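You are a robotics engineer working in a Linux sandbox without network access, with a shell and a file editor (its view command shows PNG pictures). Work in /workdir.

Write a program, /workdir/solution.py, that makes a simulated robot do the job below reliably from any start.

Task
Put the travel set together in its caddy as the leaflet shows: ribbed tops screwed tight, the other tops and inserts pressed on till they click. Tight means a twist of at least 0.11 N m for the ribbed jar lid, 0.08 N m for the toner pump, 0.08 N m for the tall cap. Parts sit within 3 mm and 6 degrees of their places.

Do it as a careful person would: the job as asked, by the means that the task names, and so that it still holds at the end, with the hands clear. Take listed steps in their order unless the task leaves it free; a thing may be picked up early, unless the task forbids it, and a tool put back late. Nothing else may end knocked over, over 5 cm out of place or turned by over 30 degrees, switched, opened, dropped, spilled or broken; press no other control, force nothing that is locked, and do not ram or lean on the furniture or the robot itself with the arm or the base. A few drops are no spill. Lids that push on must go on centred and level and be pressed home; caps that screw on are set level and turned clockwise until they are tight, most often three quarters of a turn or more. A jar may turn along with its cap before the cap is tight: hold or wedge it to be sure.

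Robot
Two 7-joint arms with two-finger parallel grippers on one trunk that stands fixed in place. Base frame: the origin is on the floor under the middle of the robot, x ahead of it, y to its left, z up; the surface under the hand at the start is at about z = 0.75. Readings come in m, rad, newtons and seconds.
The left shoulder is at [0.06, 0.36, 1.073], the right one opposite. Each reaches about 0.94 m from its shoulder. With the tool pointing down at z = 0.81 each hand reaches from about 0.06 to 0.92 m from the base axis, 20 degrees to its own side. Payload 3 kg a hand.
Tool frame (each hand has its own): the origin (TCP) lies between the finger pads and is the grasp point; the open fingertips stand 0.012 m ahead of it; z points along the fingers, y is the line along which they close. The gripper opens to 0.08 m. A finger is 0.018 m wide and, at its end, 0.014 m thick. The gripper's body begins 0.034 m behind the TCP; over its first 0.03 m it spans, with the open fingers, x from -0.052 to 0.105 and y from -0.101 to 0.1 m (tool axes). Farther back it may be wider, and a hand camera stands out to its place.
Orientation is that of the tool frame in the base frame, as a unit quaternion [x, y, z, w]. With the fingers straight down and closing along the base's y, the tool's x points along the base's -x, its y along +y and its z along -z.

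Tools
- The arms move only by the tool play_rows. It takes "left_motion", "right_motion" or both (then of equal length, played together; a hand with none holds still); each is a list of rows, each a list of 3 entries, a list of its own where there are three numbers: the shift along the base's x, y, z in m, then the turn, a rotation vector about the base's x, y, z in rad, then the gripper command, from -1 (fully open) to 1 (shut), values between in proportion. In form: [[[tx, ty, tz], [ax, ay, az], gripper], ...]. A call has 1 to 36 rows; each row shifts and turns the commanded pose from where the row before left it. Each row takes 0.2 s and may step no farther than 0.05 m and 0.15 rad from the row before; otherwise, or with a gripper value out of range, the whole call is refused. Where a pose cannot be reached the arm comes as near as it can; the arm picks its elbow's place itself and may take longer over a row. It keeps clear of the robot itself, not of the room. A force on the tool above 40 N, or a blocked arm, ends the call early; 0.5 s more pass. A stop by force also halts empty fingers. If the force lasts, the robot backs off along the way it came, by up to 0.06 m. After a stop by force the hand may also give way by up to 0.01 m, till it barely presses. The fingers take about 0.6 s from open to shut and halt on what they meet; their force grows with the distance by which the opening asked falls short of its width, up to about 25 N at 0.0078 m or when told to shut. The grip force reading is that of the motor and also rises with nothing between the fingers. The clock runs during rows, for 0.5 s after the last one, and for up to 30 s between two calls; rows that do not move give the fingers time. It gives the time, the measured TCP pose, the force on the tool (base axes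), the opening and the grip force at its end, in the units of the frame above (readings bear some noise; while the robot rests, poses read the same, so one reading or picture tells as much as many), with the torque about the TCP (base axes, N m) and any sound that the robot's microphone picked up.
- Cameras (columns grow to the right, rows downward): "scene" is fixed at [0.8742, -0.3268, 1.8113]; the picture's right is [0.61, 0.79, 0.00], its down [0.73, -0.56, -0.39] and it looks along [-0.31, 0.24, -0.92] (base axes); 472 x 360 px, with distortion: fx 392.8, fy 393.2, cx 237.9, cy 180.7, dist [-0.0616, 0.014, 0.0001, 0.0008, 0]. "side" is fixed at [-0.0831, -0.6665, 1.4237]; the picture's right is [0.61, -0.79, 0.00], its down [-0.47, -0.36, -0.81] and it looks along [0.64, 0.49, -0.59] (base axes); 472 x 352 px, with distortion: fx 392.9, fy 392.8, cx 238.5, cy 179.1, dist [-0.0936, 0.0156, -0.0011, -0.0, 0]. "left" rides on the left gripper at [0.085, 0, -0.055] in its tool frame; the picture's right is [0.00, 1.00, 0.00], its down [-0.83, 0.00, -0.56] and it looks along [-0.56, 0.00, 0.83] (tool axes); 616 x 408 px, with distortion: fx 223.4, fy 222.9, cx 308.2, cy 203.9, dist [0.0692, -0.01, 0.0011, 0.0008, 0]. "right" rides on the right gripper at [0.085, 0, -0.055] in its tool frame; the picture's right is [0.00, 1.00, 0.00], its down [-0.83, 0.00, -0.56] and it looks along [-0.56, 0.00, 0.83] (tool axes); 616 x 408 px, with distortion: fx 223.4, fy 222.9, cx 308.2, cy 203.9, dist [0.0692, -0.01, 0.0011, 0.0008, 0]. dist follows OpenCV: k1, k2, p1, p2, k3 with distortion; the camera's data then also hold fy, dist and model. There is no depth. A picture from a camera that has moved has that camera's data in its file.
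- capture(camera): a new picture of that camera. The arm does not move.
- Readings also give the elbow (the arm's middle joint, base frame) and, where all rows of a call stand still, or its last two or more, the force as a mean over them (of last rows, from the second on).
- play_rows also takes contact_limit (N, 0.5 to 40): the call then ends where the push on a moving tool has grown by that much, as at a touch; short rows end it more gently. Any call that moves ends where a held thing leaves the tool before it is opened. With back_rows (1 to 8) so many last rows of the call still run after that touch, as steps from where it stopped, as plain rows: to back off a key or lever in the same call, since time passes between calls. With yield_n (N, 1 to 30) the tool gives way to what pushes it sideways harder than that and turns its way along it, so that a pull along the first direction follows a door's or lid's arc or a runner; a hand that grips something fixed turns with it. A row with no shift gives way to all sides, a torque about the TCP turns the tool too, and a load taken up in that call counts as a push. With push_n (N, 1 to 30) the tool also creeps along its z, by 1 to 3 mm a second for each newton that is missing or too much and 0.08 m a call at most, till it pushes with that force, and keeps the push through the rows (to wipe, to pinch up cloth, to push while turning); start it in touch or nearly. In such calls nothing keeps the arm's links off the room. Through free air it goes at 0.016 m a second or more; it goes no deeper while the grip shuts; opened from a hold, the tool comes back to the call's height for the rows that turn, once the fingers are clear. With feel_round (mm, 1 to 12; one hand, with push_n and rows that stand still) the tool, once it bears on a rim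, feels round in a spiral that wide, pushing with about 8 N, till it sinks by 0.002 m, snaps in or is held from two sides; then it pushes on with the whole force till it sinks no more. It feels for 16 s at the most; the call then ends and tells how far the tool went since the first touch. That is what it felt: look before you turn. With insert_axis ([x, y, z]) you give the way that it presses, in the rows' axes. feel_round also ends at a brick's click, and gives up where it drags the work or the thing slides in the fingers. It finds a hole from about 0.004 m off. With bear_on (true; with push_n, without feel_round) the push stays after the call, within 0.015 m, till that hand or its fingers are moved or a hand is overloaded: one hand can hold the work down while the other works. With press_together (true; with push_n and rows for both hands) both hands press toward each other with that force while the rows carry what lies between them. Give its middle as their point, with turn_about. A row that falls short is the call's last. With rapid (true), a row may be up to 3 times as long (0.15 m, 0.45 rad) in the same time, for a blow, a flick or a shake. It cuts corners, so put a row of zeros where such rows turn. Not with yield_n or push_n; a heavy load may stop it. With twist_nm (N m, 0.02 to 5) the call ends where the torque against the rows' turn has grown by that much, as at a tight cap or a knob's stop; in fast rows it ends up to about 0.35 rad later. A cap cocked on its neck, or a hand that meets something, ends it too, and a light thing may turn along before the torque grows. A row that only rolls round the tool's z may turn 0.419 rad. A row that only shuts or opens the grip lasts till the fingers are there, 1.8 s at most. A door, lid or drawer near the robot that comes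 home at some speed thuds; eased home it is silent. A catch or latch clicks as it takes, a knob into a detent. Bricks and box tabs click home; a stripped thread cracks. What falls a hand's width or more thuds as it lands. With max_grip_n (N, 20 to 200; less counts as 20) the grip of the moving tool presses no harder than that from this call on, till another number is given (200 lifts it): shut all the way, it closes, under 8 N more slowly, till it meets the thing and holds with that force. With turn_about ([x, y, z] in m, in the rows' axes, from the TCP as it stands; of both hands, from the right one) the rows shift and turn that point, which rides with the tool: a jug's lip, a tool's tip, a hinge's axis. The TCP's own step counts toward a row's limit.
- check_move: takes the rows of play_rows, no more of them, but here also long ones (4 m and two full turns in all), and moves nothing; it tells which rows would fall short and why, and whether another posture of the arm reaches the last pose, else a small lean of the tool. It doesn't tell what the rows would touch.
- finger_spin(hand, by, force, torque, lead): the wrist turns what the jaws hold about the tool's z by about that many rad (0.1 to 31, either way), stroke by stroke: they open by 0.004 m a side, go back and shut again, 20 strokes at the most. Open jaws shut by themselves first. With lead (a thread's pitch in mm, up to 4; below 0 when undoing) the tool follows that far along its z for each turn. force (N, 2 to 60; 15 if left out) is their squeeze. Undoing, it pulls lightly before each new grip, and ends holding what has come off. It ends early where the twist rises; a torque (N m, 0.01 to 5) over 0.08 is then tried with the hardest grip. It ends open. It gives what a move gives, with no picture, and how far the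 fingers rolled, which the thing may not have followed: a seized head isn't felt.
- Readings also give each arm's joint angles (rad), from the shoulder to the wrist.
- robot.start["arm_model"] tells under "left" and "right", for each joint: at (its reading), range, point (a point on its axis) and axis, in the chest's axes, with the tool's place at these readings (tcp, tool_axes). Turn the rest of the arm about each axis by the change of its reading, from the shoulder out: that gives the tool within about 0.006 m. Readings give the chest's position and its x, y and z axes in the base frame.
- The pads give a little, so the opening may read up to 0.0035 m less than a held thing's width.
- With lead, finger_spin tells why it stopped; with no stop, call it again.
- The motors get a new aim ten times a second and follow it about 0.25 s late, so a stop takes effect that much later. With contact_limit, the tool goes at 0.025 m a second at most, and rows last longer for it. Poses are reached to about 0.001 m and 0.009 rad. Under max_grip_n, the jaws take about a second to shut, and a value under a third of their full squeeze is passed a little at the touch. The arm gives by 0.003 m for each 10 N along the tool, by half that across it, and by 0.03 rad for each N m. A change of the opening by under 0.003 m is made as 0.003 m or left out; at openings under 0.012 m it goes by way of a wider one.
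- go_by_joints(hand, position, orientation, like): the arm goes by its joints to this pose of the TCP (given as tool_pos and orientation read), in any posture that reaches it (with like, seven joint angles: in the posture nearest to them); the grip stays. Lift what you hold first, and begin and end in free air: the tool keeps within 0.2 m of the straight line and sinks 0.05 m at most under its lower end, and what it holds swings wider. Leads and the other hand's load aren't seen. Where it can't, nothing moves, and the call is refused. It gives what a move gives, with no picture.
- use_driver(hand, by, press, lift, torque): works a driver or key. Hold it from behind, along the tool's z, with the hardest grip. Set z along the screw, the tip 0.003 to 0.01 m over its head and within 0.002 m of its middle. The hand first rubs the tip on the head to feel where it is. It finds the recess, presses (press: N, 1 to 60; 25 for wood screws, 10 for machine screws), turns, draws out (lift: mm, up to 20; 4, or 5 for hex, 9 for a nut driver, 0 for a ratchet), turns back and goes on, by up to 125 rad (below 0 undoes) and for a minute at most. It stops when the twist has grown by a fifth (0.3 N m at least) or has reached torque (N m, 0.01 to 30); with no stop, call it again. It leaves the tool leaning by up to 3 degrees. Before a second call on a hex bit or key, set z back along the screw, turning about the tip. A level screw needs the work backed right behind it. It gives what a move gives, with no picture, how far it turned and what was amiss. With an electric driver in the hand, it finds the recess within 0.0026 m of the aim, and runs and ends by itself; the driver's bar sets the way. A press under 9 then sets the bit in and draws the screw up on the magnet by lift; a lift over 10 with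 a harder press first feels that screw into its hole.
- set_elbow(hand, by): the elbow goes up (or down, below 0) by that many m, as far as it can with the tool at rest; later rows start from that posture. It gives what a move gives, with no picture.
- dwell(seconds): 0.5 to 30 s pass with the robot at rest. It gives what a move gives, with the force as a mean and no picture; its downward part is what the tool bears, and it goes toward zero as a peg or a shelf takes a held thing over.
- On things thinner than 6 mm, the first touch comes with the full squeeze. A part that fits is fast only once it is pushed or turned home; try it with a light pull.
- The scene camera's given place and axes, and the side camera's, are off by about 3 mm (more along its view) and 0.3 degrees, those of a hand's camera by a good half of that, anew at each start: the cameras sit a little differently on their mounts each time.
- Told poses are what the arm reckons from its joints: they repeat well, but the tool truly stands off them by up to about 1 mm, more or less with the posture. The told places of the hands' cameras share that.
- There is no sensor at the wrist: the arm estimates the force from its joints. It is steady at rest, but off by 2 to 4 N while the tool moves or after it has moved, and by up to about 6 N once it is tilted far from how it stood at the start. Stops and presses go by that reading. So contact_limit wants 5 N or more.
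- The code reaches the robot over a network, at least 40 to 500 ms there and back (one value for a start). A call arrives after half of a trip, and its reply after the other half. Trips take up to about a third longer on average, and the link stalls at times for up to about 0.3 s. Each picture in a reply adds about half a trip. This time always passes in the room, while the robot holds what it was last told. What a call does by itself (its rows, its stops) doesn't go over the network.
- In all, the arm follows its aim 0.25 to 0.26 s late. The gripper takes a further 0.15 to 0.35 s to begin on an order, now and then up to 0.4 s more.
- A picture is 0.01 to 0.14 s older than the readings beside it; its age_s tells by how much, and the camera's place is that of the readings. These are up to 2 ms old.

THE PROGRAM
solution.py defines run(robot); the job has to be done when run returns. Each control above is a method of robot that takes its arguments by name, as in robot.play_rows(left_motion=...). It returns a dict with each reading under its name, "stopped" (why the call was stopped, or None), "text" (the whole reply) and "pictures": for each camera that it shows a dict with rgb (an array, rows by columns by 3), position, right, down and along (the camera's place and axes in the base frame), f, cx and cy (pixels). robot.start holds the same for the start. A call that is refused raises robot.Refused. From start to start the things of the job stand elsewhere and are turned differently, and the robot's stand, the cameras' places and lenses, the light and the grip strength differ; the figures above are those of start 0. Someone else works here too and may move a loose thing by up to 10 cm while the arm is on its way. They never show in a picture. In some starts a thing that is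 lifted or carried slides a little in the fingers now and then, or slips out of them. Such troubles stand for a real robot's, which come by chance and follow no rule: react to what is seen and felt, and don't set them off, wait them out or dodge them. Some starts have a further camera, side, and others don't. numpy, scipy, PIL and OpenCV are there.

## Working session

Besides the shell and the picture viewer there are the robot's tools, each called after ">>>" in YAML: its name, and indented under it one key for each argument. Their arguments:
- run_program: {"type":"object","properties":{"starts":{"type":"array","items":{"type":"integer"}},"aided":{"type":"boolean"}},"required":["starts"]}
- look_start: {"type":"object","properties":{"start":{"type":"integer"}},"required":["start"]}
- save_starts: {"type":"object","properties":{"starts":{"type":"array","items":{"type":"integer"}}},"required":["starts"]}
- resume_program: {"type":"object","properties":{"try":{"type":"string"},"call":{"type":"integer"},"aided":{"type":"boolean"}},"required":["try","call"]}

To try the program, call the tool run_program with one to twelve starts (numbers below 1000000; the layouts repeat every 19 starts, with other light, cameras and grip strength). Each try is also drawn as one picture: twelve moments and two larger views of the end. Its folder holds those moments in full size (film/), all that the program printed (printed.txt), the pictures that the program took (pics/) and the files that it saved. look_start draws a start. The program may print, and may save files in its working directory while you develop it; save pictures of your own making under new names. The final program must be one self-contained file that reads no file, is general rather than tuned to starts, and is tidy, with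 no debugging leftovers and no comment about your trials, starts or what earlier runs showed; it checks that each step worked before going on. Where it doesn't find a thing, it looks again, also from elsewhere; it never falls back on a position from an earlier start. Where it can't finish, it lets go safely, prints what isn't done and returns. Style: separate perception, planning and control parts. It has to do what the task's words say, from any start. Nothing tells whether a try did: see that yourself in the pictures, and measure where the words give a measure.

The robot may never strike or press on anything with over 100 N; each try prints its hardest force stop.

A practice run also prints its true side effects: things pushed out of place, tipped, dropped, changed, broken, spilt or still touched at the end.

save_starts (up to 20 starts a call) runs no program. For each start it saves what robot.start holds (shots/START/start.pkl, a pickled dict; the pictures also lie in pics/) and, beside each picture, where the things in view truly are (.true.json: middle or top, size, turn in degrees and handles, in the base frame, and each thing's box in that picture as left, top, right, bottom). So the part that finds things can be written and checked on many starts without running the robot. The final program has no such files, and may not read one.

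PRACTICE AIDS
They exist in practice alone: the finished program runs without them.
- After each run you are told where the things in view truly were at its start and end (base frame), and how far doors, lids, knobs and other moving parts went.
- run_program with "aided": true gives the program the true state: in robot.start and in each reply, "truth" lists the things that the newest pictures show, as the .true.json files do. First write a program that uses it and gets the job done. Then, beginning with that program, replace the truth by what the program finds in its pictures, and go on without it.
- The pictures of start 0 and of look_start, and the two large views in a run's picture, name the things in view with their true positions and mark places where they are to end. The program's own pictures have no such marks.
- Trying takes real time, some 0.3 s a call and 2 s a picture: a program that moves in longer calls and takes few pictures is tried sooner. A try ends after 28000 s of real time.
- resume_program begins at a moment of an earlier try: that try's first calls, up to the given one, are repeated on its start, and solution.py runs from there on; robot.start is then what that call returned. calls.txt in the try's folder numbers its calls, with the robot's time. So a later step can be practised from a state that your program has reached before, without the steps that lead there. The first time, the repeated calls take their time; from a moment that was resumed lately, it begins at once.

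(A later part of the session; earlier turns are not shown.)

```bash
cd /workdir; cat src/b2_parts.py src/d1_kinematics.py; python logv.py 29_0 | cut -c1-220 | head -70
```

```text
def cap(radius, height, bore, depth, bevel, dome=0.0):
    """A cap that is open below, with a bevelled and perhaps domed top."""
    crown = [(0.5 * radius, height - 0.25 * dome)] if dome else []
    return Lathe([(0, depth), (bore, depth), (bore, 0), (radius, 0), (radius, height - dome - bevel),
                  (radius - bevel, height - dome), *crown, (0, height)])


def body(half, corner, height, foot, shoulder):
    """A square body with rounded corners and a bevelled foot and shoulder; without a corner, a round one."""
    corner = corner or half
    return Lathe([(0, 0), (corner - foot, 0), (corner, foot), (corner, height - shoulder), (corner - shoulder, height),
                  (0, height)], core=(half - corner, half - corner))


def tube(foot, top, radius, bore, floor):
    return Lathe([(0, foot), (radius, foot), (radius, top), (bore, top), (bore, floor), (0, floor)])


def steps(*sections):
    """Cylinders on top of each other, each given by its radius and the height of its top."""
    feet = [0] + [top for _, top in sections]
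    return Lathe([(0, 0), *((r, z) for (r, top), foot in zip(sections, feet) for z in (foot, top)), (0, feet[-1])])


def well(name, radius, flat=0):
    return Lathe([(radius + 3, 22.4), (radius, 22.4), (radius, 6)], (flat, flat), WELLS[name], hollow=True)


def painted(material, *lathes, **more):
    return Shape(*lathes, paint=[(material, None)], **more)


TABLE = 0.75
MAT = 0.756
WELL_FLOOR = 6 * MM
WELLS = {"toner bottle": (-68, 34), "roller bottle": (0, 34), "talc shaker": (68, 34),
         "square jar": (-68, -34), "lip balm": (0, -34), "brush handle": (68, -34)}

SHAPES = {
    "caddy": painted("cream", Lathe([(0, 0), (3.5, 0), (3.6, 21.8), (0, 22.4)], core=(101, 64)),
                     well("toner bottle", 9.1, 9.5), well("roller bottle", 18.3), well("talc shaker", 19.7),
                     well("square jar", 11.8, 12.9), well("lip balm", 10.7), well("brush handle", 12.7), spacing=4 * MM),
    "leaflet": painted("paper", Lathe([(0, 0), (1, 0), (1, 298), (0, 298)], core=(0.01, 208)), spacing=10 * MM),
    "basket": Shape(Lathe([(0, 0), (29, 0), (40, 62.2), (0, 64)], core=(125, 91.9)), paint=[("wicker", 60), ("wares", None)],
                    spacing=10 * MM),
    "mat": painted("mat", Lathe([(0, 0), (1, 0), (1, 6), (0, 6)], core=(118.2, 133.3)), spacing=8 * MM),
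    "pump stand": painted("mat", tube(0, 61, 13.3, 5.8, 5)),
    "square jar": painted("maroon", body(23.6, 10.9, 31.9, 0.9, 0.5), tube(28, 40.7, 19.5, 16.9, 33)),
    "toner bottle": painted("teal", body(17.4, 7.1, 71.5, 0.8, 0.3), tube(70, 83.6, 9.1, 7.2, 75)),
    "jar lid": painted("pink", cap(23.8, 23, 21, 20, 0.3, 0.3)),
    "talc shaker": painted("navy", body(18.9, 0, 55.4, 0.6, 2.6), tube(54, 65.2, 15.3, 13.5, 59)),
    "roller bottle": painted("orange", body(17.2, 0, 55.4, 0.9, 0.3), tube(52, 64.6, 13.1, 11.1, 57)),
    "tall cap": painted("peach", cap(17.2, 37, 15, 33, 1.9, 1.1)),
    "talc cap": painted("sky", cap(18.7, 21.3, 16.3, 19, 0.8, 1)),
    "cream refill": Shape(body(16.4, 0, 46.8, 1.6, 0.3), paint=[("white", 46), ("pink", None)]),
    "brush handle": painted("green", body(11.8, 0, 45.5, 0.5, 0.8), tube(43, 53.8, 2.5, 0.1, 50)),
    "brush head": Shape(steps((15.9, 8.5), (13.6, 12.5), (12.1, 24.1)), paint=[("green", 14), ("bristle", None)]),
    "lip balm": Shape(body(9.7, 0, 32.2, 0.9, 0.8), steps((8.1, 43.9), (6.7, 49)), paint=[("yellow", 46), ("wax", None)]),
    "toner pump": painted("white", steps((1.8, 44.7), (4.3, 57.9), (13.6, 74.1), (10.8, 79.6), (2.2, 89))),
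    "sifter": painted("cream", steps((12.8, 5.3), (15.9, 14.7))),
    "balm cap": painted("yellow", cap(10.2, 23, 8.8, 20, 0.6), spacing=2 * MM),
    "pump button": painted("teal", cap(8.8, 14.5, 2.7, 9, 0.6, 0.6), spacing=2 * MM),
    "roller ball": painted("white", Lathe([(10 * np.sin(a).round(6), 10 - 10 * np.cos(a)) for a in np.linspace(0, np.pi, 15)]),
                           spacing=2 * MM),
    "ball holder": painted("grey", steps((10.3, 10)), tube(7.3, 19.7, 12.9, 10.5, 12), spacing=2 * MM),
    "wide cover": Shape(cap(15.8, 25.2, 14.6, 20, 0.4), paint=[("haze", 22), ("frost", None)]),
    "narrow cover": Shape(cap(13, 24.7, 12.1, 22, 0.4), paint=[("haze", 24), ("frost", None)]),
}
SHAPES["left mat"] = SHAPES["right mat"] = SHAPES["mat"]
# ======================================================================================================================
# Planning
# ======================================================================================================================


def waypoints(corners, step, twist):
    """Poses along straight moves from corner to corner, at most a step and a twist apart."""
    poses = [corners[0]]
    for A, B in itertools.pairwise(corners):
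        size = max(np.linalg.norm(B[:3, 3] - A[:3, 3]) / step, turn_between(A, B) / twist)
        poses += [blend(A, B, t) for t in np.linspace(0, 1, int(np.ceil(size - 1e-6)) + 1)[1:]]
    return np.array(poses)


class Kinematics:
    """Forward and inverse kinematics of one arm, for many postures at once."""

    REST = np.array([0.0, 0.2, 0.0, 2.0, 0.0, 1.0, -0.785])
    REST_PULL = np.array([0.3, 0.2, 1.0, 0.1, 0.3, 0.1, 0.05])
    BALLS = np.array([0.09, 0.08, 0.08, 0.075, 0.065, 0.125])

    def __init__(self, model, chest):
        self.at = np.array(model["at"])
        self.low, self.high = np.array(model["range"]).T
        self.points = apply(chest, model["point"])
        self.axes = unit(np.array(model["axis"]) @ chest[:3, :3].T)
        u, _, v = np.linalg.svd(np.array(model["tool_axes"]).T)
        self.tool = chest @ pose(u @ v, model["tcp"])
        self.skews = np.cross(np.eye(3)[None], self.axes[:, None])

    def forward(self, q):
        """For postures q (n x 7): points on the joints' axes, the axes, the tool's axes and its place."""
        q = np.atleast_2d(q) - self.at
        R, t = np.tile(np.eye(3), (len(q), 1, 1)), np.zeros((len(q), 3))
        points, axes = [], []
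        for j, K in enumerate(self.skews):
            points.append(R @ self.points[j] + t)
            axes.append(R @ self.axes[j])
            angle = q[:, j, None, None]
            R = R @ (np.eye(3) + np.sin(angle) * K + (1 - np.cos(angle)) * (K @ K))
            t = points[-1] - R @ self.points[j]
        return np.stack(points, 1), np.stack(axes, 1), R @ self.tool[:3, :3], R @ self.tool[:3, 3] + t

    def tools(self, q):
        return np.array([pose(R, p) for R, p in zip(*self.forward(q)[2:])])

    def balls(self, q):
        """The middles of balls that enclose the arm from its elbow on; the last one encloses the gripper."""
        points, _, R, p = self.forward(q)
        forearm = [points[:, 3] + t * (points[:, 4] - points[:, 3]) for t in np.linspace(0, 1, 4)]
        return np.stack([*forearm, p - 0.2 * R[:, :, 2], p - 0.07 * R[:, :, 2]], 1)

    def solve(self, goals, seeds, settle, rounds):
        """Postures near the seeds that reach the goals, and which of them do.

        With settle they also move toward a relaxed posture; without it they change as little as they can, as the
        arm's own controller does.
        """
        q = np.array(np.atleast_2d(seeds), float)
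        goals = np.broadcast_to(np.reshape(goals, (-1, 4, 4)), (len(q), 4, 4))
        for i in range(rounds + 1):
            points, axes, R, p = self.forward(q)
            error = np.c_[goals[:, :3, 3] - p, 0.3 * rotvec_of(goals[:, :3, :3] @ R.transpose(0, 2, 1))]
            size = np.linalg.norm(error, axis=1)
            settling = settle and i < rounds - 6
            if i == rounds or (size.max(initial=0) < 5e-4 and not settling):
                return q, size < 2e-3
            J = np.concatenate([np.cross(axes, p[:, None] - points), 0.3 * axes], 2).transpose(0, 2, 1)
            damping = (1e-5 + 0.02 * size[:, None, None]) * np.eye(6)
            solver = J.transpose(0, 2, 1) @ np.linalg.inv(J @ J.transpose(0, 2, 1) + damping)
            free = np.zeros_like(q)
            if settling:
                free = self.REST_PULL * (self.REST - q) * 0.4
                free += 1.5 * (np.maximum(self.low + 0.4 - q, 0) - np.maximum(q - self.high + 0.4, 0))
            step = free + (solver @ (error - (J @ free[..., None])[..., 0])[..., None])[..., 0]
            step /= np.maximum(1, np.abs(step).max(1, keepdims=True) / 0.5)
            q = np.clip(q + step, self.low, self.high)

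    def slack(self, q):
        """How far each posture is from its nearest joint limit, or from a stretched elbow.

        The bend of the elbow follows from the tool's distance alone, so it needs less reserve."""
        return np.minimum((np.minimum(q - self.low, self.high - q) * [1, 1, 1, 2, 1, 1, 1]).min(-1), q[..., 3] - 0.7)

    def seeds(self, goals):
        """Postures at rest, with the shoulder and the wrist turned toward the goals."""
        seeds = np.tile(self.REST, (len(goals), 1))
        away = goals[:, :3, 3] - 0.2 * goals[:, :3, 2] - self.points[0]
        seeds[:, 0] = np.clip(self.axes[0, 2] * np.arctan2(away[:, 1], away[:, 0]), -2, 2)
        _, axes, R, _ = self.forward(seeds)
        roll = np.einsum("ni,ni->n", rotvec_of(goals[:, :3, :3] @ R.transpose(0, 2, 1)), axes[:, 6])
        seeds[:, 6] = np.clip(seeds[:, 6] + roll, self.low[6], self.high[6])
        return seeds

    def relaxed(self, goals, bound_for=None):
        """For each goal a relaxed posture that reaches it, and its slack (below 0 where there is none).

        On the way to another pose, the postures are like the one for that."""
        goals = np.reshape(goals, (-1, 4, 4))
        seeds = self.seeds(goals) if bound_for is None else np.repeat(self.relaxed(bound_for)[0], len(goals), 0)
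        q, reached = self.solve(goals, seeds, True, 30 if bound_for is None else 12)
        return q, np.where(reached, self.slack(q), -1.0)

    def follow(self, q, corners):
        """The postures that the arm goes through on straight moves, or None if it runs into a limit."""
        postures, least = [q], min(0.1, self.slack(q) - 0.02)
        for goal in waypoints(corners, 0.06, 0.3)[1:]:
            (q,), (reached,) = self.solve(goal, q, False, 8)
            if not reached or self.slack(q) < least:
                return None
            postures.append(q)
        return np.array(postures)


0 t0 survey []  (54s)
6 t13 find_fixtures [] True (0s)
27 t54 find_fixtures [] True (0s)
27 t54 find_parts 
27 t54 find_parts 
27 t54 next_move brush handle -> brush handle right lean 0 w24 seat cpu 1
31 t82 confirm brush handle True: e=[-0.9 -0.4 -0.1] tilt 0/0 -> e=[-0.7 -0.1  0.4] tilt 0/0
34 t89 insert ['right', 'seat']  (21s)
38 t94 grip_seen brush handle d=[0. 0. 0.] rot 0.0
38 t94 follow_socket brush handle True caddy [-1.7  0.1  0.2] e=[-1.1 -0.1 -0.5] tilt 
45 t104 grip_seen brush handle d=[0. 0. 0.] rot 0.0
45 t104 follow_socket brush handle True caddy [-0.2  0.   0. ] e=[-1.2 -0.  -0.5] tilt 
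49 t113 check_seated ['right', 'brush handle'] True (0s)
50 t113 follow_socket brush handle True caddy [-0.1 -0.1 -0.3] e=[-1.3 -0.1 -0.7] tilt 
50 t113 seen_seated brush handle e=[-0.4 -0.1  0.1] tilt 1/0
50 t113 next_move lip balm -> lip balm left lean 0 w19 seat cpu 0
55 t128 confirm lip balm True: e=[ 0.1  0.  -0.6] tilt 0/0 -> e=[ 0.3  0.2 -0.3] tilt 0/0
58 t135 insert ['left', 'seat']  (13s)
62 t141 grip_seen lip balm d=[0. 0. 0.] rot 0.0
62 t141 follow_socket lip balm True caddy [1.6 0.3 0.3] e=[ 0.2  0.2 -0.4] tilt 
67 t152 check_seated ['left', 'lip balm'] True (0s)
68 t152 follow_socket lip balm True caddy [-0.2  0.1  0.3] e=[ 0.1  0.3 -0.1] tilt 
68 t152 seen_seated lip balm e=[ 0.5 -0.  -0.4] tilt 0/0
68 t152 next_move square jar -> square jar right lean 0 w47 seat cpu 0
75 t168 confirm square jar True: e=[ 0.3 -0.   0.3] tilt 0/0 -> e=[-0.8 -0.2  0.6] tilt 0/0
78 t176 insert ['right', 'seat']  (12s)
82 t181 grip_seen square jar d=[0. 0. 0.] rot 0.0
82 t181 follow_socket square jar True caddy [-0.6 -0.3 -0.4] e=[-0.5 -0.  -0.5] tilt 
86 t191 check_seated ['right', 'square jar'] True (0s)
87 t191 follow_socket square jar True caddy [-0.  -0.3  0. ] e=[-0.5 -0.3 -0.4] tilt 
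87 t191 seen_seated square jar e=[-0.7  0.1  0.6] tilt 1/0
87 t191 next_move brush head -> brush head right lean 0 w32 seat cpu 1
91 t198 confirm brush head True: p=[ 492. -532.  768.] tilt 0 -> p=[ 493. -531.  769.] tilt 0
94 t205 insert ['right', 'seat']  ERR Setback('the brush head does not go in') (39s)
100 t214 grip_seen brush head d=[0. 0. 0.] rot 0.0
100 t214 follow_socket brush head True caddy [-0.1  0.4 -0.4] e=[-0.7  0.1 -0.9] tilt  brush handle [ 0.1  0.3 -0.4] e=[ 0.  0. -0.] tilt 0/0
109 t228 grip_seen brush head d=[0. 0. 0.] rot 0.0
109 t228 follow_socket brush head True caddy [ 0.1 -0.1  0.3] e=[-0.6 -0.  -0.6] tilt  brush handle [0.2 0.  0.5] e=[0.2 0.1 0.5] tilt 0/0
116 t238 grip_seen brush head d=[0. 0. 0.] rot 0.0
116 t238 follow_socket brush head True caddy [0.1 0.  0.1] e=[-0.5  0.  -0.5] tilt  brush handle [ 0.1 -0.   0.2] e=[-0.7  0.1  0.6] tilt 
119 t244 set_down ['right', 'floor']  (12s)
121 t249 grip_seen brush head d=[0. 0. 0.] rot 0.0
125 t256 next_move brush head -> brush head right lean 0 w32 seat cpu 1
129 t265 confirm brush head True: p=[ 436. -135.  762.] tilt 0 -> p=[ 435. -136.  763.] tilt 0
132 t272 insert ['right', 'seat']  ERR Setback('the brush head does not go in') (32s)
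136 t277 grip_seen brush head d=[0. 0. 0.] rot 0.0
136 t277 follow_socket brush head True caddy [-0.7 -0.  -0. ] e=[-1.2  0.  -0.5] tilt  brush handle [-0.5  0.3 -0.3] e=[-1.2  0.4  0.4] tilt 
143 t288 grip_seen brush head d=[0. 0. 0.] rot 0.0
143 t288 follow_socket brush head True caddy [-0.2  0.  -0.2] e=[-1.4  0.  -0.7] tilt  brush handle [-0.1  0.3 -0.4] e=[-1.3  0.7 -0. ] tilt 
150 t298 grip_seen brush head d=[0. 0. 0.] rot 0.0
150 t298 follow_socket brush head True caddy [ 0.  -0.1  0.1] e=[-1.3 -0.1 -0.6] tilt  brush handle [ 0.1 -0.1  0.2] e=[-1.2 -0.4  0.2] tilt 
153 t304 set_down ['right', 'floor']  (11s)
155 t307 grip_seen brush head d=[0. 0. 0.] rot 0.0
159 t315 next_move brush head -> brush head right lean 0 w32 seat cpu 1
163 t320 confirm brush head True: p=[ 436. -135.  762.] tilt 0 -> p=[ 436. -135.  763.] tilt 0
166 t328 insert ['right', 'seat']  ERR Setback('the brush head does not go in') (32s)
170 t333 grip_seen brush head d=[0. 0. 0.] rot 0.0
170 t333 follow_socket brush head True caddy [-0.   0.1  0.2] e=[-1.4 -0.  -0.4] tilt  brush handle [0.  0.1 0.2] e=[-1.2 -0.3  0.4] tilt 
177 t343 grip_seen brush head d=[0. 0. 0.] rot 0.0
177 t343 follow_socket brush head True caddy [ 0.  -0.1 -0.2] e=[-1.3 -0.1 -0.6] tilt  brush handle [0. 0. 0.] e=[-1.2 -0.3  0.4] tilt 
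184 t353 grip_seen brush head d=[0. 0. 0.] rot 0.0
184 t353 follow_socket brush head True caddy [ 0.2  0.  -0.1] e=[-1.2 -0.1 -0.7] tilt  brush handle [ 0.1 -0.  -0.3] e=[-1.1 -0.3  0.1] tilt 
187 t359 set_down ['right', 'floor']  (11s)
189 t363 grip_seen brush head d=[0. 0. 0.] rot 0.0
193 t370 next_move brush head -> brush head right lean 0 w32 seat cpu 1
197 t375 confirm brush head True: p=[ 436. -135.  762.] tilt 0 -> p=[ 436. -135.  762.] tilt 0
200 t382 insert ['right', 'seat']  ERR Setback('the brush head does not go in') (32s)
204 t388 grip_seen brush head d=[0. 0. 0.] rot 0.0
204 t388 follow_socket brush head True caddy [-0.3  0.1  0.1] e=[-1.5  0.  -0.6] tilt  brush handle [-0.2  0.2  0.3] e=[-1.3 -0.1  0.4] tilt 
211 t398 grip_seen brush head d=[0. 0. 0.] rot 0.0
```

```bash
cd /workdir; python logv.py 29_11 | grep -v 'grip_seen.*d=\[0. 0. 0.\]' | cut -c1-200 | grep -v 'follow_socket' | head -90
```

```text
0 t0 survey []  (43s)
6 t11 find_fixtures [] True (0s)
27 t43 find_fixtures [] True (0s)
27 t43 find_parts 
27 t43 find_parts 
27 t43 next_move brush handle -> brush handle right lean 36 w23 floor cpu 31
31 t79 confirm brush handle True: e=[-0.2  0.3  0.4] tilt 50/51 -> e=[-1.   0.6  1.8] tilt 50/51
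34 t85 set_down ['right', 'floor']  (14s)
42 t99 next_move brush handle -> brush handle right lean 0 w24 seat cpu 0
46 t104 confirm brush handle True: e=[-0.   1.  -0.1] tilt 0/0 -> e=[0.  0.5 0. ] tilt 0/0
49 t110 insert ['right', 'seat']  (12s)
53 t117 grip_seen brush handle d=[0.1 0.  0.3] rot 2.7
57 t124 check_seated ['right', 'brush handle'] True (0s)
58 t124 seen_seated brush handle e=[ 0.6 -0.1  1. ] tilt 0/0
58 t124 next_move lip balm -> lip balm left lean 0 w19 seat cpu 0
63 t136 confirm lip balm True: e=[ 1.   0.5 -0.3] tilt 0/0 -> e=[ 0.9  0.3 -0.3] tilt 0/0
66 t142 insert ['left', 'seat']  (10s)
75 t155 check_seated ['left', 'lip balm'] True (0s)
76 t155 seen_seated lip balm e=[0.8 0.8 0.4] tilt 0/0
76 t155 next_move square jar -> square jar left lean 13 w47 seat cpu 0
80 t159 confirm square jar True: e=[ 1.3  0.8 -0. ] tilt 13/13 -> e=[ 0.7  0.6 -0.1] tilt 13/13
83 t165 insert ['left', 'seat']  (8s)
91 t176 check_seated ['left', 'square jar'] True (0s)
92 t176 seen_seated square jar e=[0.4 0.2 0.3] tilt 1/0
92 t176 next_move brush head -> brush head right lean 0 w32 seat cpu 0
97 t188 confirm brush head True: p=[ 596. -433.  768.] tilt 0 -> p=[ 596. -433.  769.] tilt 0
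100 t194 insert ['right', 'seat']  ERR Setback('the brush head does not go in') (25s)
121 t219 set_down ['right', 'floor']  (9s)
127 t228 next_move brush head -> brush head left lean 0 w32 seat cpu 0
132 t242 confirm brush head True: p=[ 442. -195.  762.] tilt 0 -> p=[ 442. -195.  762.] tilt 0
135 t247 insert ['left', 'seat']  ERR Setback('the brush head does not go in') (23s)
156 t270 set_down ['left', 'floor']  (9s)
163 t279 next_move brush head -> brush head left lean 0 w32 seat cpu 0
167 t282 confirm brush head True: p=[ 442. -195.  762.] tilt 0 -> p=[ 442. -195.  763.] tilt 0
170 t288 insert ['left', 'seat']  ERR Setback('the brush head does not go in') (24s)
191 t311 set_down ['left', 'floor']  (9s)
198 t320 next_move brush head -> brush head left lean 0 w32 seat cpu 0
198 t320 pick []  ERR Setback('the brush head is not quite where it seemed to be') (3s)
202 t323 confirm brush head True: p=[ 442. -195.  762.] tilt 0 -> p=[ 446. -196.  762.] tilt 0
202 t323 next_move brush head -> brush head left lean 0 w32 seat cpu 0
206 t327 confirm brush head True: p=[ 446. -196.  762.] tilt 0 -> p=[ 446. -196.  762.] tilt 0
209 t332 insert ['left', 'seat']  ERR Setback('the brush head does not go in') (23s)
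230 t356 set_down ['left', 'floor']  (8s)
236 t364 next_move brush head -> brush head left lean 0 w32 seat cpu 0
240 t367 confirm brush head True: p=[ 442. -195.  762.] tilt 0 -> p=[ 442. -195.  762.] tilt 0
243 t372 insert ['left', 'seat']  ERR Setback('the brush head does not go in') (24s)
264 t396 set_down ['left', 'floor']  (8s)
270 t404 next_move brush head -> brush head left lean 0 w32 seat cpu 0
274 t407 confirm brush head True: p=[ 442. -195.  762.] tilt 0 -> p=[ 442. -195.  763.] tilt 0
277 t412 insert ['left', 'seat']  ERR Setback('the brush head does not go in') (23s)
298 t435 set_down ['left', 'floor']  (9s)
305 t444 next_move brush head -> brush head left lean 0 w32 seat cpu 0
309 t447 confirm brush head True: p=[ 442. -180.  762.] tilt 0 -> p=[ 442. -180.  762.] tilt 0
312 t453 insert ['left', 'seat']  ERR Setback('the brush head does not go in') (23s)
333 t476 set_down ['left', 'floor']  (9s)
340 t485 next_move brush head -> brush head left lean 0 w32 seat cpu 0
344 t488 confirm brush head True: p=[ 442. -195.  762.] tilt 0 -> p=[ 442. -195.  762.] tilt 0
347 t493 insert ['left', 'seat']  ERR Setback('the brush head cannot be brought to its place as it is held') (7s)
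354 t501 find_socket ['left', 'seat']  ERR Setback('the brush head cannot be brought to its place as it is held') (0s)
354 t501 set_down ['left', 'floor']  (9s)
361 t510 next_move brush head -> brush head left lean 0 w32 floor cpu 1
365 t514 confirm brush head True: p=[ 442. -135.  762.] tilt 0 -> p=[ 443. -135.  762.] tilt 0
368 t520 set_down ['left', 'floor']  (7s)
374 t527 next_move brush head -> brush head left lean 0 w32 floor cpu 1
378 t530 confirm brush head True: p=[ 442. -135.  762.] tilt 0 -> p=[ 441. -135.  762.] tilt 0
381 t536 set_down ['left', 'floor']  (7s)
387 t543 next_move brush head -> brush head left lean 0 w32 floor cpu 1
391 t547 confirm brush head True: p=[ 442. -135.  762.] tilt 0 -> p=[ 442. -135.  762.] tilt 0
394 t552 set_down ['left', 'floor']  (7s)
400 t560 next_move brush head -> brush head left lean 0 w32 floor cpu 1
404 t563 confirm brush head True: p=[ 442. -135.  762.] tilt 0 -> p=[ 438. -133.  762.] tilt 0
407 t569 set_down ['left', 'floor']  (8s)
414 t577 next_move brush head -> brush head left lean 0 w32 floor cpu 1
418 t580 confirm brush head True: p=[ 442. -135.  762.] tilt 0 -> p=[ 442. -135.  763.] tilt 0
421 t586 set_down ['left', 'floor']  (7s)
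427 t593 place ['cream refill']  ERR KeyError('cream refill') (289s)
427 t593 next_move cream refill -> cream refill left lean 0 w33 seat cpu 0
431 t597 confirm cream refill True: e=[0.9 0.2 0.9] tilt 0/0 -> e=[0.9 0.1 0.6] tilt 0/0
434 t603 insert ['left', 'seat']  (9s)
442 t614 check_seated ['left', 'cream refill'] False (6s)
443 t614 seen_seated cream refill none
446 t617 seen_seated cream refill none
449 t620 search ['cream refill']  (14s)
456 t634 find_parts cream refill e=[-17.2  14.   -6. ] tilt 28/0
456 t634 next_move cream refill -> cream refill right lean 2 w33 floor cpu 3
456 t634 pick []  ERR Setback('the cream refill has been moved') (12s)
462 t646 confirm cream refill False: e=[-17.2  14.   -6. ] tilt 28/0 -> none
462 t646 search ['cream refill']  (48s)
469 t661 find_parts cream refill none
479 t674 find_parts cream refill none
```

```bash
cd /workdir; python logv.py 29_13 | grep -v 'grip_seen.*d=\[0. 0. 0.\]' | cut -c1-200 | grep -v 'follow_socket' | head -130
```

```text
0 t0 survey []  (47s)
6 t13 find_fixtures [] True (0s)
27 t47 find_fixtures [] True (0s)
27 t47 find_parts 
27 t47 find_parts 
27 t47 next_move brush handle -> None cpu 5
27 t47 next_move lip balm -> lip balm right lean 0 w19 seat cpu 0
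31 t76 confirm lip balm True: e=[ 0.8  0.1 -1. ] tilt 0/0 -> e=[ 0.1  0.8 -0.7] tilt 0/0
34 t82 insert ['right', 'seat']  (9s)
42 t94 check_seated ['right', 'lip balm'] True (0s)
43 t94 seen_seated lip balm e=[-0.1  0.9 -1.3] tilt 1/0
43 t94 next_move square jar -> square jar right lean 0 w47 seat cpu 0
47 t99 confirm square jar True: e=[ 0.4 -0.1  0.1] tilt 0/0 -> e=[-0.5  0.3  0.1] tilt 0/0
50 t106 insert ['right', 'seat']  ERR Slip('the square jar slipped out of the right hand') (3s)
50 t106 find_socket ['right', 'seat']  ERR Slip('the square jar slipped out of the right hand') (3s)
52 t110 search ['square jar']  (17s)
59 t127 find_parts square jar e=[ 0.2 -0.1  0.1] tilt 0/0
59 t127 next_move square jar -> square jar right lean 0 w47 seat cpu 0
65 t140 confirm square jar True: e=[ 0.2 -0.1  0.1] tilt 0/0 -> e=[0.  0.3 0.4] tilt 0/0
68 t147 insert ['right', 'seat']  (9s)
76 t158 check_seated ['right', 'square jar'] True (0s)
77 t158 seen_seated square jar e=[-0.   0.2  0.7] tilt 0/0
77 t158 next_move cream refill -> cream refill right lean 0 w33 seat cpu 0
81 t163 confirm cream refill True: e=[ 0.1 -0.6  0.1] tilt 0/0 -> e=[-0.5  0.3  0.3] tilt 0/0
84 t169 insert ['right', 'seat']  (10s)
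92 t181 check_seated ['right', 'cream refill'] True (0s)
93 t181 seen_seated cream refill e=[0.2 0.5 0. ] tilt 0/0
93 t181 next_move balm cap -> balm cap right lean 0 w20 seat cpu 0
97 t186 confirm balm cap True: e=[ 0.  -0.1  0.2] tilt 0/0 -> e=[0.  0.6 0.5] tilt 0/0
97 t186 orient ['balm cap']  (0s)
100 t192 insert ['right', 'seat']  (10s)
106 t202 click_on ['right', 'balm cap']  (4s)
109 t206 next_move jar lid -> jar lid right lean 0 w48 seat cpu 0
113 t210 confirm jar lid True: e=[ 1.  -0.1  0.3] tilt 0/0 -> e=[0.2 0.5 0.6] tilt 0/0
113 t210 orient ['jar lid']  (0s)
116 t217 insert ['right', 'seat']  ERR Setback('the jar lid does not go in') (28s)
137 t245 set_down ['right', 'floor']  (9s)
143 t254 next_move jar lid -> jar lid right lean 0 w48 seat cpu 0
147 t257 confirm jar lid True: e=[0.  1.  0.5] tilt 0/0 -> e=[-0.1  0.8  0.5] tilt 0/0
147 t257 orient ['jar lid']  (0s)
150 t264 insert ['right', 'seat']  (18s)
163 t282 screw_on ['right', 'jar lid']  (26s)
173 t308 check_seated ['right', 'jar lid'] True (0s)
174 t308 seen_seated jar lid e=[-0.   0.4  0.5] tilt 1/0
174 t308 square_up ['right', 'jar lid'] False (0s)
174 t308 next_move talc shaker -> talc shaker left lean 0 w38 seat cpu 1
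182 t323 confirm talc shaker True: e=[ 0.1  0.2 -0.4] tilt 0/0 -> e=[ 0.1 -0.1 -0.1] tilt 0/0
185 t329 insert ['left', 'seat']  ERR Slip('the talc shaker slipped out of the left hand') (2s)
185 t329 find_socket ['left', 'seat']  ERR Slip('the talc shaker slipped out of the left hand') (2s)
187 t333 search ['talc shaker']  (16s)
194 t349 find_parts talc shaker e=[0.1 0.8 0.2] tilt 50/50
194 t349 next_move talc shaker -> talc shaker left lean 0 w38 floor cpu 28
199 t391 confirm talc shaker True: e=[0.1 0.8 0.2] tilt 50/50 -> e=[-0.1 -0.  -0.6] tilt 50/50
202 t397 set_down ['left', 'floor']  (10s)
204 t400 grip_seen talc shaker d=[1.8 0.1 0.7] rot 1.7
208 t407 next_move talc shaker -> talc shaker right lean 0 w38 seat cpu 1
215 t422 confirm talc shaker True: e=[ 0.   3.  -0.4] tilt 0/0 -> e=[-0.2  0.7 -0.2] tilt 0/0
218 t428 insert ['right', 'seat']  (10s)
226 t442 check_seated ['right', 'talc shaker'] True (0s)
227 t442 seen_seated talc shaker e=[0.7 0.3 0.7] tilt 1/0
227 t442 next_move roller bottle -> roller bottle right lean 0 w34 seat cpu 1
231 t448 confirm roller bottle True: e=[ 0.5 -0.4 -0. ] tilt 0/0 -> e=[0.2 0.3 0.2] tilt 0/0
234 t455 insert ['right', 'seat']  (11s)
242 t468 check_seated ['right', 'roller bottle'] True (0s)
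243 t468 seen_seated roller bottle e=[-0.   0.5  1. ] tilt 1/0
243 t468 next_move toner bottle -> toner bottle left lean 0 w35 seat cpu 0
248 t481 confirm toner bottle True: e=[ 0.1 -0.5 -0.6] tilt 0/0 -> e=[-0.3 -0.3 -0.3] tilt 0/0
251 t488 insert ['left', 'seat']  (9s)
259 t500 check_seated ['left', 'toner bottle'] True (0s)
260 t500 seen_seated toner bottle e=[ 0.3 -0.2  0.2] tilt 0/0
260 t500 next_move sifter -> sifter right lean 0 w32 seat cpu 1
265 t513 confirm sifter True: p=[ 408. -396.  763.] tilt 0 -> p=[ 409. -396.  764.] tilt 0
268 t519 insert ['right', 'seat']  (11s)
276 t530 click_on ['right', 'sifter']  (4s)
279 t534 next_move ball holder -> ball holder left lean 0 w26 seat cpu 1
284 t548 confirm ball holder True: e=[ 0.9  0.2 -0.3] tilt 0/0 -> e=[0.4 0.6 0.1] tilt 0/0
287 t554 insert ['left', 'seat']  ERR Setback('the left hand did not get through') (21s)
294 t564 find_socket ['left', 'seat']  ERR Setback('the left hand did not get through') (11s)
303 t574 set_down ['left', 'floor']  (13s)
311 t587 next_move ball holder -> ball holder left lean 0 w26 seat cpu 1
315 t592 confirm ball holder True: e=[ 0.   1.  -0.1] tilt 0/0 -> e=[0.2 0.4 0.3] tilt 0/0
318 t598 insert ['left', 'seat']  ERR Setback('the left hand did not get through') (11s)
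318 t598 find_socket ['left', 'seat']  ERR Setback('the left hand did not get through') (11s)
327 t609 set_down ['left', 'floor']  (10s)
333 t619 next_move ball holder -> ball holder left lean 0 w26 seat cpu 1
337 t623 confirm ball holder True: e=[ 0.  -0.  -0.1] tilt 0/0 -> e=[-0.4 -0.2  0.1] tilt 0/0
340 t629 insert ['left', 'seat']  ERR Setback('the left hand did not get through') (11s)
340 t629 find_socket ['left', 'seat']  ERR Setback('the left hand did not get through') (11s)
349 t640 set_down ['left', 'floor']  (10s)
355 t650 next_move ball holder -> ball holder left lean 0 w26 seat cpu 1
359 t654 confirm ball holder True: e=[ 0.  -0.  -0.1] tilt 0/0 -> e=[-0.3 -0.5  0.1] tilt 0/0
362 t661 insert ['left', 'seat']  ERR Setback('the left hand did not get through') (10s)
362 t661 find_socket ['left', 'seat']  ERR Setback('the left hand did not get through') (10s)
371 t671 set_down ['left', 'floor']  (10s)
377 t681 next_move ball holder -> ball holder left lean 0 w26 seat cpu 2
381 t686 confirm ball holder True: e=[ 0.  -0.  -0.1] tilt 0/0 -> e=[-0.5  0.3 -0.1] tilt 0/0
384 t691 insert ['left', 'seat']  ERR Setback('the left hand did not get through') (12s)
384 t691 find_socket ['left', 'seat']  ERR Setback('the left hand did not get through') (12s)
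393 t703 set_down ['left', 'floor']  (13s)
401 t716 next_move ball holder -> ball holder left lean 0 w26 seat cpu 1
405 t721 confirm ball holder True: e=[ 0.  -0.  -0.1] tilt 0/0 -> e=[ 0.1 -0.6 -0.1] tilt 0/0
408 t727 insert ['left', 'seat']  ERR Setback('the left hand did not get through') (12s)
408 t727 find_socket ['left', 'seat']  ERR Setback('the left hand did not get through') (12s)
417 t739 set_down ['left', 'floor']  (10s)
423 t749 next_move ball holder -> ball holder left lean 0 w26 seat cpu 1
427 t753 confirm ball holder True: e=[-1.  -0.  -0.1] tilt 0/0 -> e=[-0.8  0.1 -0. ] tilt 0/0
430 t759 insert ['left', 'seat']  ERR Setback('the left hand did not get through') (13s)
430 t759 find_socket ['left', 'seat']  ERR Setback('the left hand did not get through') (13s)
439 t772 set_down ['left', 'floor']  (10s)
445 t782 next_move ball holder -> ball holder left lean 0 w26 seat cpu 1
449 t786 confirm ball holder True: e=[ 0.   1.  -0.1] tilt 0/0 -> e=[-0.4  0.5  0.1] tilt 0/0
452 t792 insert ['left', 'seat']  ERR Setback('the left hand did not get through') (10s)
452 t792 find_socket ['left', 'seat']  ERR Setback('the left hand did not get through') (10s)
461 t802 set_down ['left', 'floor']  (10s)
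467 t813 next_move ball holder -> ball holder left lean 0 w26 seat cpu 1
471 t817 confirm ball holder True: e=[-1.   1.  -0.1] tilt 0/0 -> e=[-0.1 -0.1 -0. ] tilt 0/0
474 t824 insert ['left', 'seat']  ERR Setback('the left hand did not get through') (13s)
474 t824 find_socket ['left', 'seat']  ERR Setback('the left hand did not get through') (13s)
483 t836 set_down ['left', 'floor']  (13s)
491 t849 next_move ball holder -> ball holder left lean 0 w26 seat cpu 1
495 t854 confirm ball holder True: e=[ 0.  -0.  -0.1] tilt 0/0 -> e=[-0.1 -0.  -0.1] tilt 0/0
498 t859 insert ['left', 'seat']  ERR Setback('the place for the ball holder is not to be seen') (34s)
498 t859 find_socket ['left', 'seat']  ERR Setback('the place for the ball holder is not to be seen') (34s)
508 t872 find_caddy [] True (0s)
518 t882 find_caddy [] True (0s)
528 t894 find_caddy [] True (0s)
528 t894 next_move toner pump -> None cpu 2
528 t894 next_move talc cap -> None cpu 3
528 t894 next_move tall cap -> None cpu 4
```

```bash
cd /workdir; python logv.py 29_13 284 312 c | cut -c1-230; echo; python logv.py 29_13 113 175 c | cut -c1-230
```

```text
0 t0 survey []  (47s)
      284 capture
284 t548 confirm ball holder True: e=[ 0.9  0.2 -0.3] tilt 0/0 -> e=[0.4 0.6 0.1] tilt 0/0
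      285 t551 play l n4 d=[ -0.4   0.3 -44.7] conta=8-> [449.3 194.3 778.2] yaw -24 lean 0.2 F=[ 0  0 -1] Mz -0.12 w43.6 g0  
      286 t553 play l n2 d=[0. 0. 0.] -> [449.2 194.3 778.3] yaw -24 lean 0.2 F=[ 0  1 -1] Mz -0.13 w25.2 g39  
      287 t554 play l n2 d=[ 0.  0. 20.] -> [449.2 194.3 798. ] yaw -24 lean 0.2 F=[ 0  2 -2] Mz 0.04 w25.2 g39  
287 t554 insert ['left', 'seat']  ERR Setback('the left hand did not get through') (21s)
      288 t557 play l n12 d=[ -41.9 -322.7   79.8] -> [ 406.8 -129.1  877.4] yaw -77 lean 0.4 F=[ 0  2 -1] Mz -0.06 w25.2 g38  
      289 capture
      290 t559 play l n4 d=[-13.4  58.2 -14.8] -> [393.3 -70.  862.6] yaw -77 lean 0.6 F=[ 1  2 -1] Mz 0.03 w25.2 g39  
      291 capture
291 t559 grip_seen ball holder d=[0. 0. 0.] rot 0.0
291 t559 follow_socket ball holder True caddy [ 0.2 -0.7  0.1] e=[ 0.4 -0.5 -0.3] tilt  roller bottle [ 0.4 -0.6 -0. ] e=[-0.2  0.2  0.7] tilt 
      292 t560 play l n3 d=[  0.    0.1 -14.9] -> [393.5 -70.6 848.3] yaw -77 lean 0.3 F=[ 1  2 -1] Mz -0.08 w25.2 g39  
      293 t563 play l n10 d=[  0.1   0.1 -13.7] conta=7-> [393.9 -70.7 840.3] yaw -77 lean 0.1 F=[0 1 0] Mz -0.06 w25.2 g39 stopped in row 9 (left hand): the force  
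      294 t564 play l n2 d=[ 0.   0.  19.7] -> [393.4 -70.8 860. ] yaw -77 lean 0.3 F=[ 1  2 -1] Mz -0.22 w25.2 g40  
294 t564 find_socket ['left', 'seat']  ERR Setback('the left hand did not get through') (11s)
      295 t565 play l n4 d=[ 13.9 -58.6  18. ] -> [ 406.9 -129.2  878.1] yaw -77 lean 0.3 F=[ 0  1 -1] Mz -0.06 w25.2 g39  
      296 capture
      297 t567 play l n4 d=[-13.7  58.9 -15. ] -> [393.5 -70.8 862.9] yaw -77 lean 0.1 F=[0 2 0] Mz -0.14 w25.2 g39  
      298 capture
298 t567 grip_seen ball holder d=[0. 0. 0.] rot 0.0
298 t567 follow_socket ball holder False caddy [-0.   0.2 -0.1] e=[ 0.3 -0.2 -0.4] tilt  roller bottle [-0.   0.3 -0.1] e=[-22.2  24.4 -17.4] ti
      299 t569 play l n6 d=[-52.8  15.5  58.1] -> [340.6 -54.1 921.3] yaw -60 lean 9.9 F=[ 0  0 -1] Mz -0.12 w25.2 g39  
      300 capture
      301 t572 play l n8 d=[ 92.4 -76.2 -11.9] -> [ 433.8 -130.9  909.7] yaw -100 lean 19.9 F=[0 2 0] Mz -0.11 w25.2 g39  
      302 capture
      303 t574 play l n6 d=[-144.4  -45.7  -16.2] -> [ 298.4 -173.3  908.9] yaw -119 lean 38.8 F=[0 1 0] Mz -0.26 w25.2 g39  
303 t574 set_down ['left', 'floor']  (13s)
      304 t576 play l n1 d=[ 0.   0.  31.1] -> [ 298.  -173.6  940.8] yaw -119 lean 38.6 F=[-2  2  0] Mz -0.42 w25.2 g39  
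      305 t579 go_b l n0 d= -> [ 349.3 -248.5  940.3] yaw -150 lean 0.4 F=[-1  1 -2] Mz -0.17 w25.2 g39  
      306 t581 play l n6 d=[   0.1   -0.3 -132.4] -> [ 349.8 -248.8  807.5] yaw -150 lean 0.3 F=[-1  1 -2] Mz -0.15 w25.2 g39  
      307 capture
307 t581 grip_seen ball holder d=[0. 0. 0.] rot 0.0
      308 t583 play l n1 d=[ -0.1   0.  -21.9] conta=7-> [ 349.5 -249.2  785.9] yaw -150 lean 0.3 F=[-1  2 -1] Mz 0.05 w25.2 g39  
      309 t585 play l n6 d=[-0.   0.1 -9. ] conta=7-> [ 349.4 -249.1  777.8] yaw -150 lean 0.3 F=[ 0  1 -1] Mz -0.04 w25.2 g39 stopped in row 6 (left hand): the force  
      310 t586 play l n2 d=[0. 0. 0.] -> [ 349.4 -249.1  777.7] yaw -150 lean 0.3 F=[ 0  1 -1] Mz -0.03 w35.2 g0  
      311 t587 play l n2 d=[-0.1  0.2 45. ] -> [ 349.3 -248.9  821.7] yaw -150 lean 0.3 F=[ 0  0 -2] Mz -0.07 w35.2 g0  
311 t587 next_move ball holder -> ball holder left lean 0 w26 seat cpu 1
      312 t590 play l n4 d=[-46.2 -38.6  15.5] -> [ 303.1 -287.5  838.5] yaw -140 lean 0.5 F=[ 1  2 -2] Mz -0.20 w35.2 g0  

0 t0 survey []  (47s)
      113 capture
113 t210 confirm jar lid True: e=[ 1.  -0.1  0.3] tilt 0/0 -> e=[0.2 0.5 0.6] tilt 0/0
113 t210 orient ['jar lid']  (0s)
      114 t214 play r n4 d=[ -0.7   0.8 -44.5] conta=8-> [263.6  94.4 775.2] yaw 91 lean 0.3 F=[0 0 1] Mz 0.08 w65.2 g0  
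      115 t216 play r n2 d=[0. 0. 0.] -> [263.6  94.4 775.2] yaw 91 lean 0.3 F=[-1  0  0] Mz 0.11 w47.0 g39  
      116 t217 play r n2 d=[ 0.  0. 20.] -> [263.2  93.9 795.1] yaw 91 lean 0.3 F=[ 0 -1  1] Mz -0.31 w47.0 g39  
116 t217 insert ['right', 'seat']  ERR Setback('the jar lid does not go in') (28s)
      117 t219 play r n6 d=[ 82.7 -36.3  65.3] -> [346.   57.7 860.1] yaw 72 lean 0.3 F=[-1 -2  1] Mz -0.06 w47.0 g39  
      118 capture
      119 t220 play r n4 d=[-18.4 -57.3 -14.9] -> [327.5   0.4 845.2] yaw 72 lean 0.3 F=[-1 -2  0] Mz 0.16 w47.0 g39  
      120 capture
120 t220 grip_seen jar lid d=[0. 0. 0.] rot 0.0
120 t220 follow_socket jar lid True caddy [ 0.1 -0.4  0.1] e=[ 0.4 -0.1 -0.7] tilt  square jar [ 0.6 -0.5 -0.4] e=[0.3 0.3 0.1] tilt 0/0
      121 t222 play r n3 d=[  0.6  -0.4 -15.3] -> [328.2  -0.  830.5] yaw 72 lean 0.3 F=[-2  1  1] Mz 0.19 w47.0 g39  
      122 t226 play r n16 d=[  0.    0.1 -22.7] conta=7-> [328.5   0.5 814.4] yaw 72 lean 0.3 F=[-1  0  2] Mz -0.01 w47.0 g39 stopped in row 14 (right hand): the forc 
      123 t226 play r n2 d=[ 0.   0.  29.1] -> [328.1   0.1 843.3] yaw 72 lean 0.3 F=[-1 -2  1] Mz -0.26 w46.8 g39  
      124 t228 play r n4 d=[18.8 56.9 16.7] -> [347.3  57.1 860.1] yaw 72 lean 0.3 F=[0 0 2] Mz 0.05 w47.0 g39  
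      125 capture
      126 t230 play r n4 d=[-19.  -57.1 -15. ] -> [327.5   0.3 845.3] yaw 72 lean 0.3 F=[ 0 -3  1] Mz 0.21 w47.0 g39  
      127 capture
127 t230 grip_seen jar lid d=[0. 0. 0.] rot 0.0
127 t230 follow_socket jar lid True caddy [-0.2  0.3 -0.2] e=[ 0.2  0.2 -0.8] tilt  square jar [-0.2  0.5 -0.4] e=[ 0.1  0.7 -0.3] tilt 
      128 t231 play r n3 d=[  0.    0.4 -15.4] -> [327.5   0.5 829.8] yaw 72 lean 0.3 F=[ 0 -2  0] Mz 0.13 w46.8 g39  
      129 t235 play r n16 d=[  0.2   0.  -22.6] conta=7-> [328.4   0.7 814.6] yaw 72 lean 0.3 F=[0 2 2] Mz 0.19 w46.8 g39 stopped in row 13 (right hand): the forc 
      130 t236 play r n2 d=[ 0.   0.  28.5] -> [328.1   0.4 842.9] yaw 72 lean 0.2 F=[-2 -1  0] Mz -0.04 w46.8 g39  
      131 t237 play r n4 d=[18.4 57.3 16.7] -> [346.2  58.3 860.1] yaw 72 lean 0.2 F=[-1 -1  2] Mz 0.10 w46.8 g39  
      132 capture
      133 t239 play r n4 d=[-18.5 -57.3 -15.1] -> [327.4   0.4 844.8] yaw 72 lean 0.2 F=[-1 -1 -1] Mz 0.12 w46.8 g39  
      134 capture
134 t239 grip_seen jar lid d=[0. 0. 0.] rot 0.0
134 t239 follow_socket jar lid True caddy [ 0.2 -0.   0.2] e=[ 0.4  0.1 -0.7] tilt  square jar [ 0.2 -0.   0.1] e=[ 0.2  0.7 -0.2] tilt 
      135 t240 play r n3 d=[  0.4   0.  -14.9] -> [328.    0.8 830.1] yaw 72 lean 0.2 F=[-1 -1  1] Mz 0.24 w46.8 g39  
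      136 t244 play r n16 d=[  0.1  -0.1 -22.7] conta=7-> [328.2   1.1 814.4] yaw 72 lean 0.2 F=[ 1 -2  0] Mz 0.32 w46.8 g38 stopped in row 13 (right hand): the forc 
      137 t245 play r n2 d=[ 0.   0.  28.8] -> [327.8   0.6 843.4] yaw 72 lean 0.2 F=[ 0 -1  0] Mz 0.06 w46.8 g39  
137 t245 set_down ['right', 'floor']  (9s)
      138 t248 play r n7 d=[-69.1 155.  -38.2] -> [258.5 155.7 804.9] yaw 90 lean 0.1 F=[-1 -2  0] Mz 0.15 w46.8 g39  
      139 capture
139 t248 grip_seen jar lid d=[0. 0. 0.] rot 0.0
      140 t249 play r n1 d=[  0.2   0.1 -22. ] conta=7-> [259.7 155.4 782.3] yaw 90 lean 0.2 F=[-1 -1  1] Mz 0.01 w46.8 g39  
      141 t251 play r n6 d=[-0.2  0.2 -8.8] conta=7-> [259.  155.7 775.2] yaw 90 lean 0.1 F=[ 0 -1  1] Mz 0.23 w46.8 g39  
      142 t253 play r n2 d=[0. 0. 0.] -> [258.9 155.6 774. ] yaw 90 lean 0.5 F=[-1  0 -1] Mz 0.06 w56.8 g0  
      143 t254 play r n2 d=[-0.  -0.1 45. ] -> [258.9 155.4 819.4] yaw 90 lean 0.5 F=[0 0 0] Mz 0.05 w56.8 g0  
143 t254 next_move jar lid -> jar lid right lean 0 w48 seat cpu 0
      144 t256 play r n6 d=[-30.   52.3  15.6] -> [228.7 207.5 834.3] yaw 120 lean 0.1 F=[-2 -1  2] Mz -0.19 w56.8 g0  
      145 capture
      146 t257 play r n4 d=[ 30.1 -51.8 -14.8] -> [259.  156.4 819.7] yaw 120 lean 0.1 F=[ 0 -3  1] Mz 0.07 w66.0 g0  
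      147 capture
147 t257 confirm jar lid True: e=[0.  1.  0.5] tilt 0/0 -> e=[-0.1  0.8  0.5] tilt 0/0
147 t257 orient ['jar lid']  (0s)
      148 t260 play r n4 d=[ -0.1  -0.4 -44.9] conta=8-> [259.  155.6 774.8] yaw 120 lean 0.0 F=[ 0 -1  0] Mz 0.22 w66.0 g0  
      149 t262 play r n2 d=[0. 0. 0.] -> [258.9 156.  774.6] yaw 120 lean 0.3 F=[0 0 1] Mz -0.03 w47.2 g39  
      150 t264 play r n2 d=[ 0.  0. 20.] -> [259.3 155.9 795.3] yaw 120 lean 0.3 F=[2 0 1] Mz -0.05 w47.2 g39  
150 t264 insert ['right', 'seat']  (18s)
      151 t265 play r n6 d=[ 56.9 -96.3  64.5] -> [316.1  59.7 859.9] yaw 102 lean 0.3 F=[0 0 1] Mz 0.10 w47.2 g39  
      152 capture
      153 t267 play r n4 d=[ 12.3 -59.  -15.1] -> [328.6   0.3 844.2] yaw 102 lean 0.4 F=[1 0 1] Mz 0.16 w47.2 g39  
      154 capture
154 t267 grip_seen jar lid d=[0. 0. 0.] rot 0.0
154 t267 follow_socket jar lid True caddy [-0.1  0.1 -0.3] e=[ 0.3  0.2 -0.9] tilt  square jar [ 0.1 -0.1  0.1] e=[ 0.4  0.6 -0. ] tilt 
      155 t269 play r n3 d=[  0.   -0.  -14.8] -> [328.2   0.3 829.4] yaw 102 lean 0.3 F=[ 0 -1  0] Mz 0.19 w47.2 g39  
      156 t272 play r n16 d=[  0.1   0.  -22.5] conta=7-> [328.3   0.3 814.1] yaw 102 lean 0.3 F=[ 1 -1  2] Mz -0.03 w47.2 g39 stopped in row 13 (right hand): the forc 
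      157 t273 play r n2 d=[ 0.  0. 29.] -> [328.    0.3 842.3] yaw 102 lean 0.3 F=[0 1 0] Mz -0.02 w47.2 g39  
      158 t275 play r n5 d=[-28.4  53.1  16.8] -> [299.5  54.1 859.4] yaw 118 lean 0.1 F=[ 0 -2  0] Mz 0.07 w47.2 g39  
      159 capture
      160 t276 play r n4 d=[ 28.8 -53.1 -14.9] -> [329.    0.9 845.2] yaw 119 lean 0.3 F=[-1 -3  1] Mz 0.21 w47.2 g39  
      161 capture
161 t276 grip_seen jar lid d=[0. 0. 0.] rot 0.0
161 t276 follow_socket jar lid True caddy [-0.1 -0.1 -0. ] e=[ 0.2  0.  -1. ] tilt  square jar [-0.4 -0.1  0.3] e=[-0.1  0.5  0.3] tilt 
      162 t278 play r n3 d=[ -0.6  -0.2 -14.8] -> [328.2   0.5 830.6] yaw 119 lean 0.5 F=[-2  0  0] Mz 0.23 w47.2 g39  
      163 t282 play r n16 d=[ -0.1  -0.  -22.8] conta=7-> [328.1  -0.1 810.3] yaw 119 lean 0.4 F=[-1 -2  0] Mz 0.12 w47.2 g39 stopped in row 16 (right hand): the forc 
163 t282 screw_on ['right', 'jar lid']  (26s)
      164 t287 play r n19 d=[-0.6  1.   0. ] push_=5 twist=0.2-> [327.8   0.7 808.9] yaw -27 lean 0.2 F=[ 2 -4  4] Mz 0.00 w47.2 g39  
      165 t288 play r n1 d=[0. 0. 2.] -> [327.8   1.  809.2] yaw -27 lean 0.2 F=[-1 -2 -1] Mz 0.00 w47.2 g39  
      166 t290 play r n2 d=[0. 0. 0.] -> [327.8   1.1 809.5] yaw -27 lean 0.2 F=[-1 -1  0] Mz 0.02 w57.2 g0  
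      167 t297 play r n36 d=[0.7 0.  0. ] -> [328.    1.4 809.8] yaw -101 lean 0.5 F=[-1 -2  1] Mz -0.02 w57.2 g0  
      168 t298 play r n1 d=[-0.2 -0.6  0.3] -> [328.3   1.  809.8] yaw -101 lean 0.3 F=[ 0 -2  2] Mz 0.03 w57.2 g0  
      169 t300 play r n2 d=[0. 0. 0.] -> [328.2   0.8 809.8] yaw -101 lean 0.4 F=[-1 -1  0] Mz 0.03 w47.0 g39  
      170 t304 play r n34 d=[-0.3 -0.1  0. ] push_=5 twist=0.2-> [328.3   0.8 809. ] yaw 154 lean 0.2 F=[-2  2  2] Mz -0.03 w47.0 g39 stopped in row 14 (right hand): the torq 
      171 t306 play r n19 d=[ 0.  -0.6  0. ] push_=10 twist=0.2-> [328.3   0.9 809. ] yaw 145 lean 0.3 F=[ 0 -1  0] Mz -0.03 w47.0 g39 stopped in row 3 (right hand): the torqu 
      172 t307 play r n2 d=[0. 0. 0.] -> [328.3   0.9 808.9] yaw 145 lean 0.3 F=[ 0 -1  0] Mz -0.03 w57.0 g0  
      173 t308 play r n2 d=[-0.3  0.1 45. ] -> [329.    1.1 853.7] yaw 145 lean 0.2 F=[ 0 -3 -1] Mz -0.04 w57.0 g0  
173 t308 check_seated ['right', 'jar lid'] True (0s)
      174 capture
174 t308 follow_socket jar lid True caddy [0.3 0.4 0.5] e=[ 0.5  0.4 -0.5] tilt  square jar [0.3 0.7 0.6] e=[0.2 0.3 0.9] tilt 0/0
174 t308 seen_seated jar lid e=[-0.   0.4  0.5] tilt 1/0
174 t308 square_up ['right', 'jar lid'] False (0s)
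174 t308 next_move talc shaker -> talc shaker left lean 0 w38 seat cpu 1
      175 t311 play r n3 d=[ 0.   0.  86.1] -> [327.6   1.5 939.7] yaw 145 lean 0.3 F=[-3 -2  0] Mz 0.03 w57.0 g0  
```

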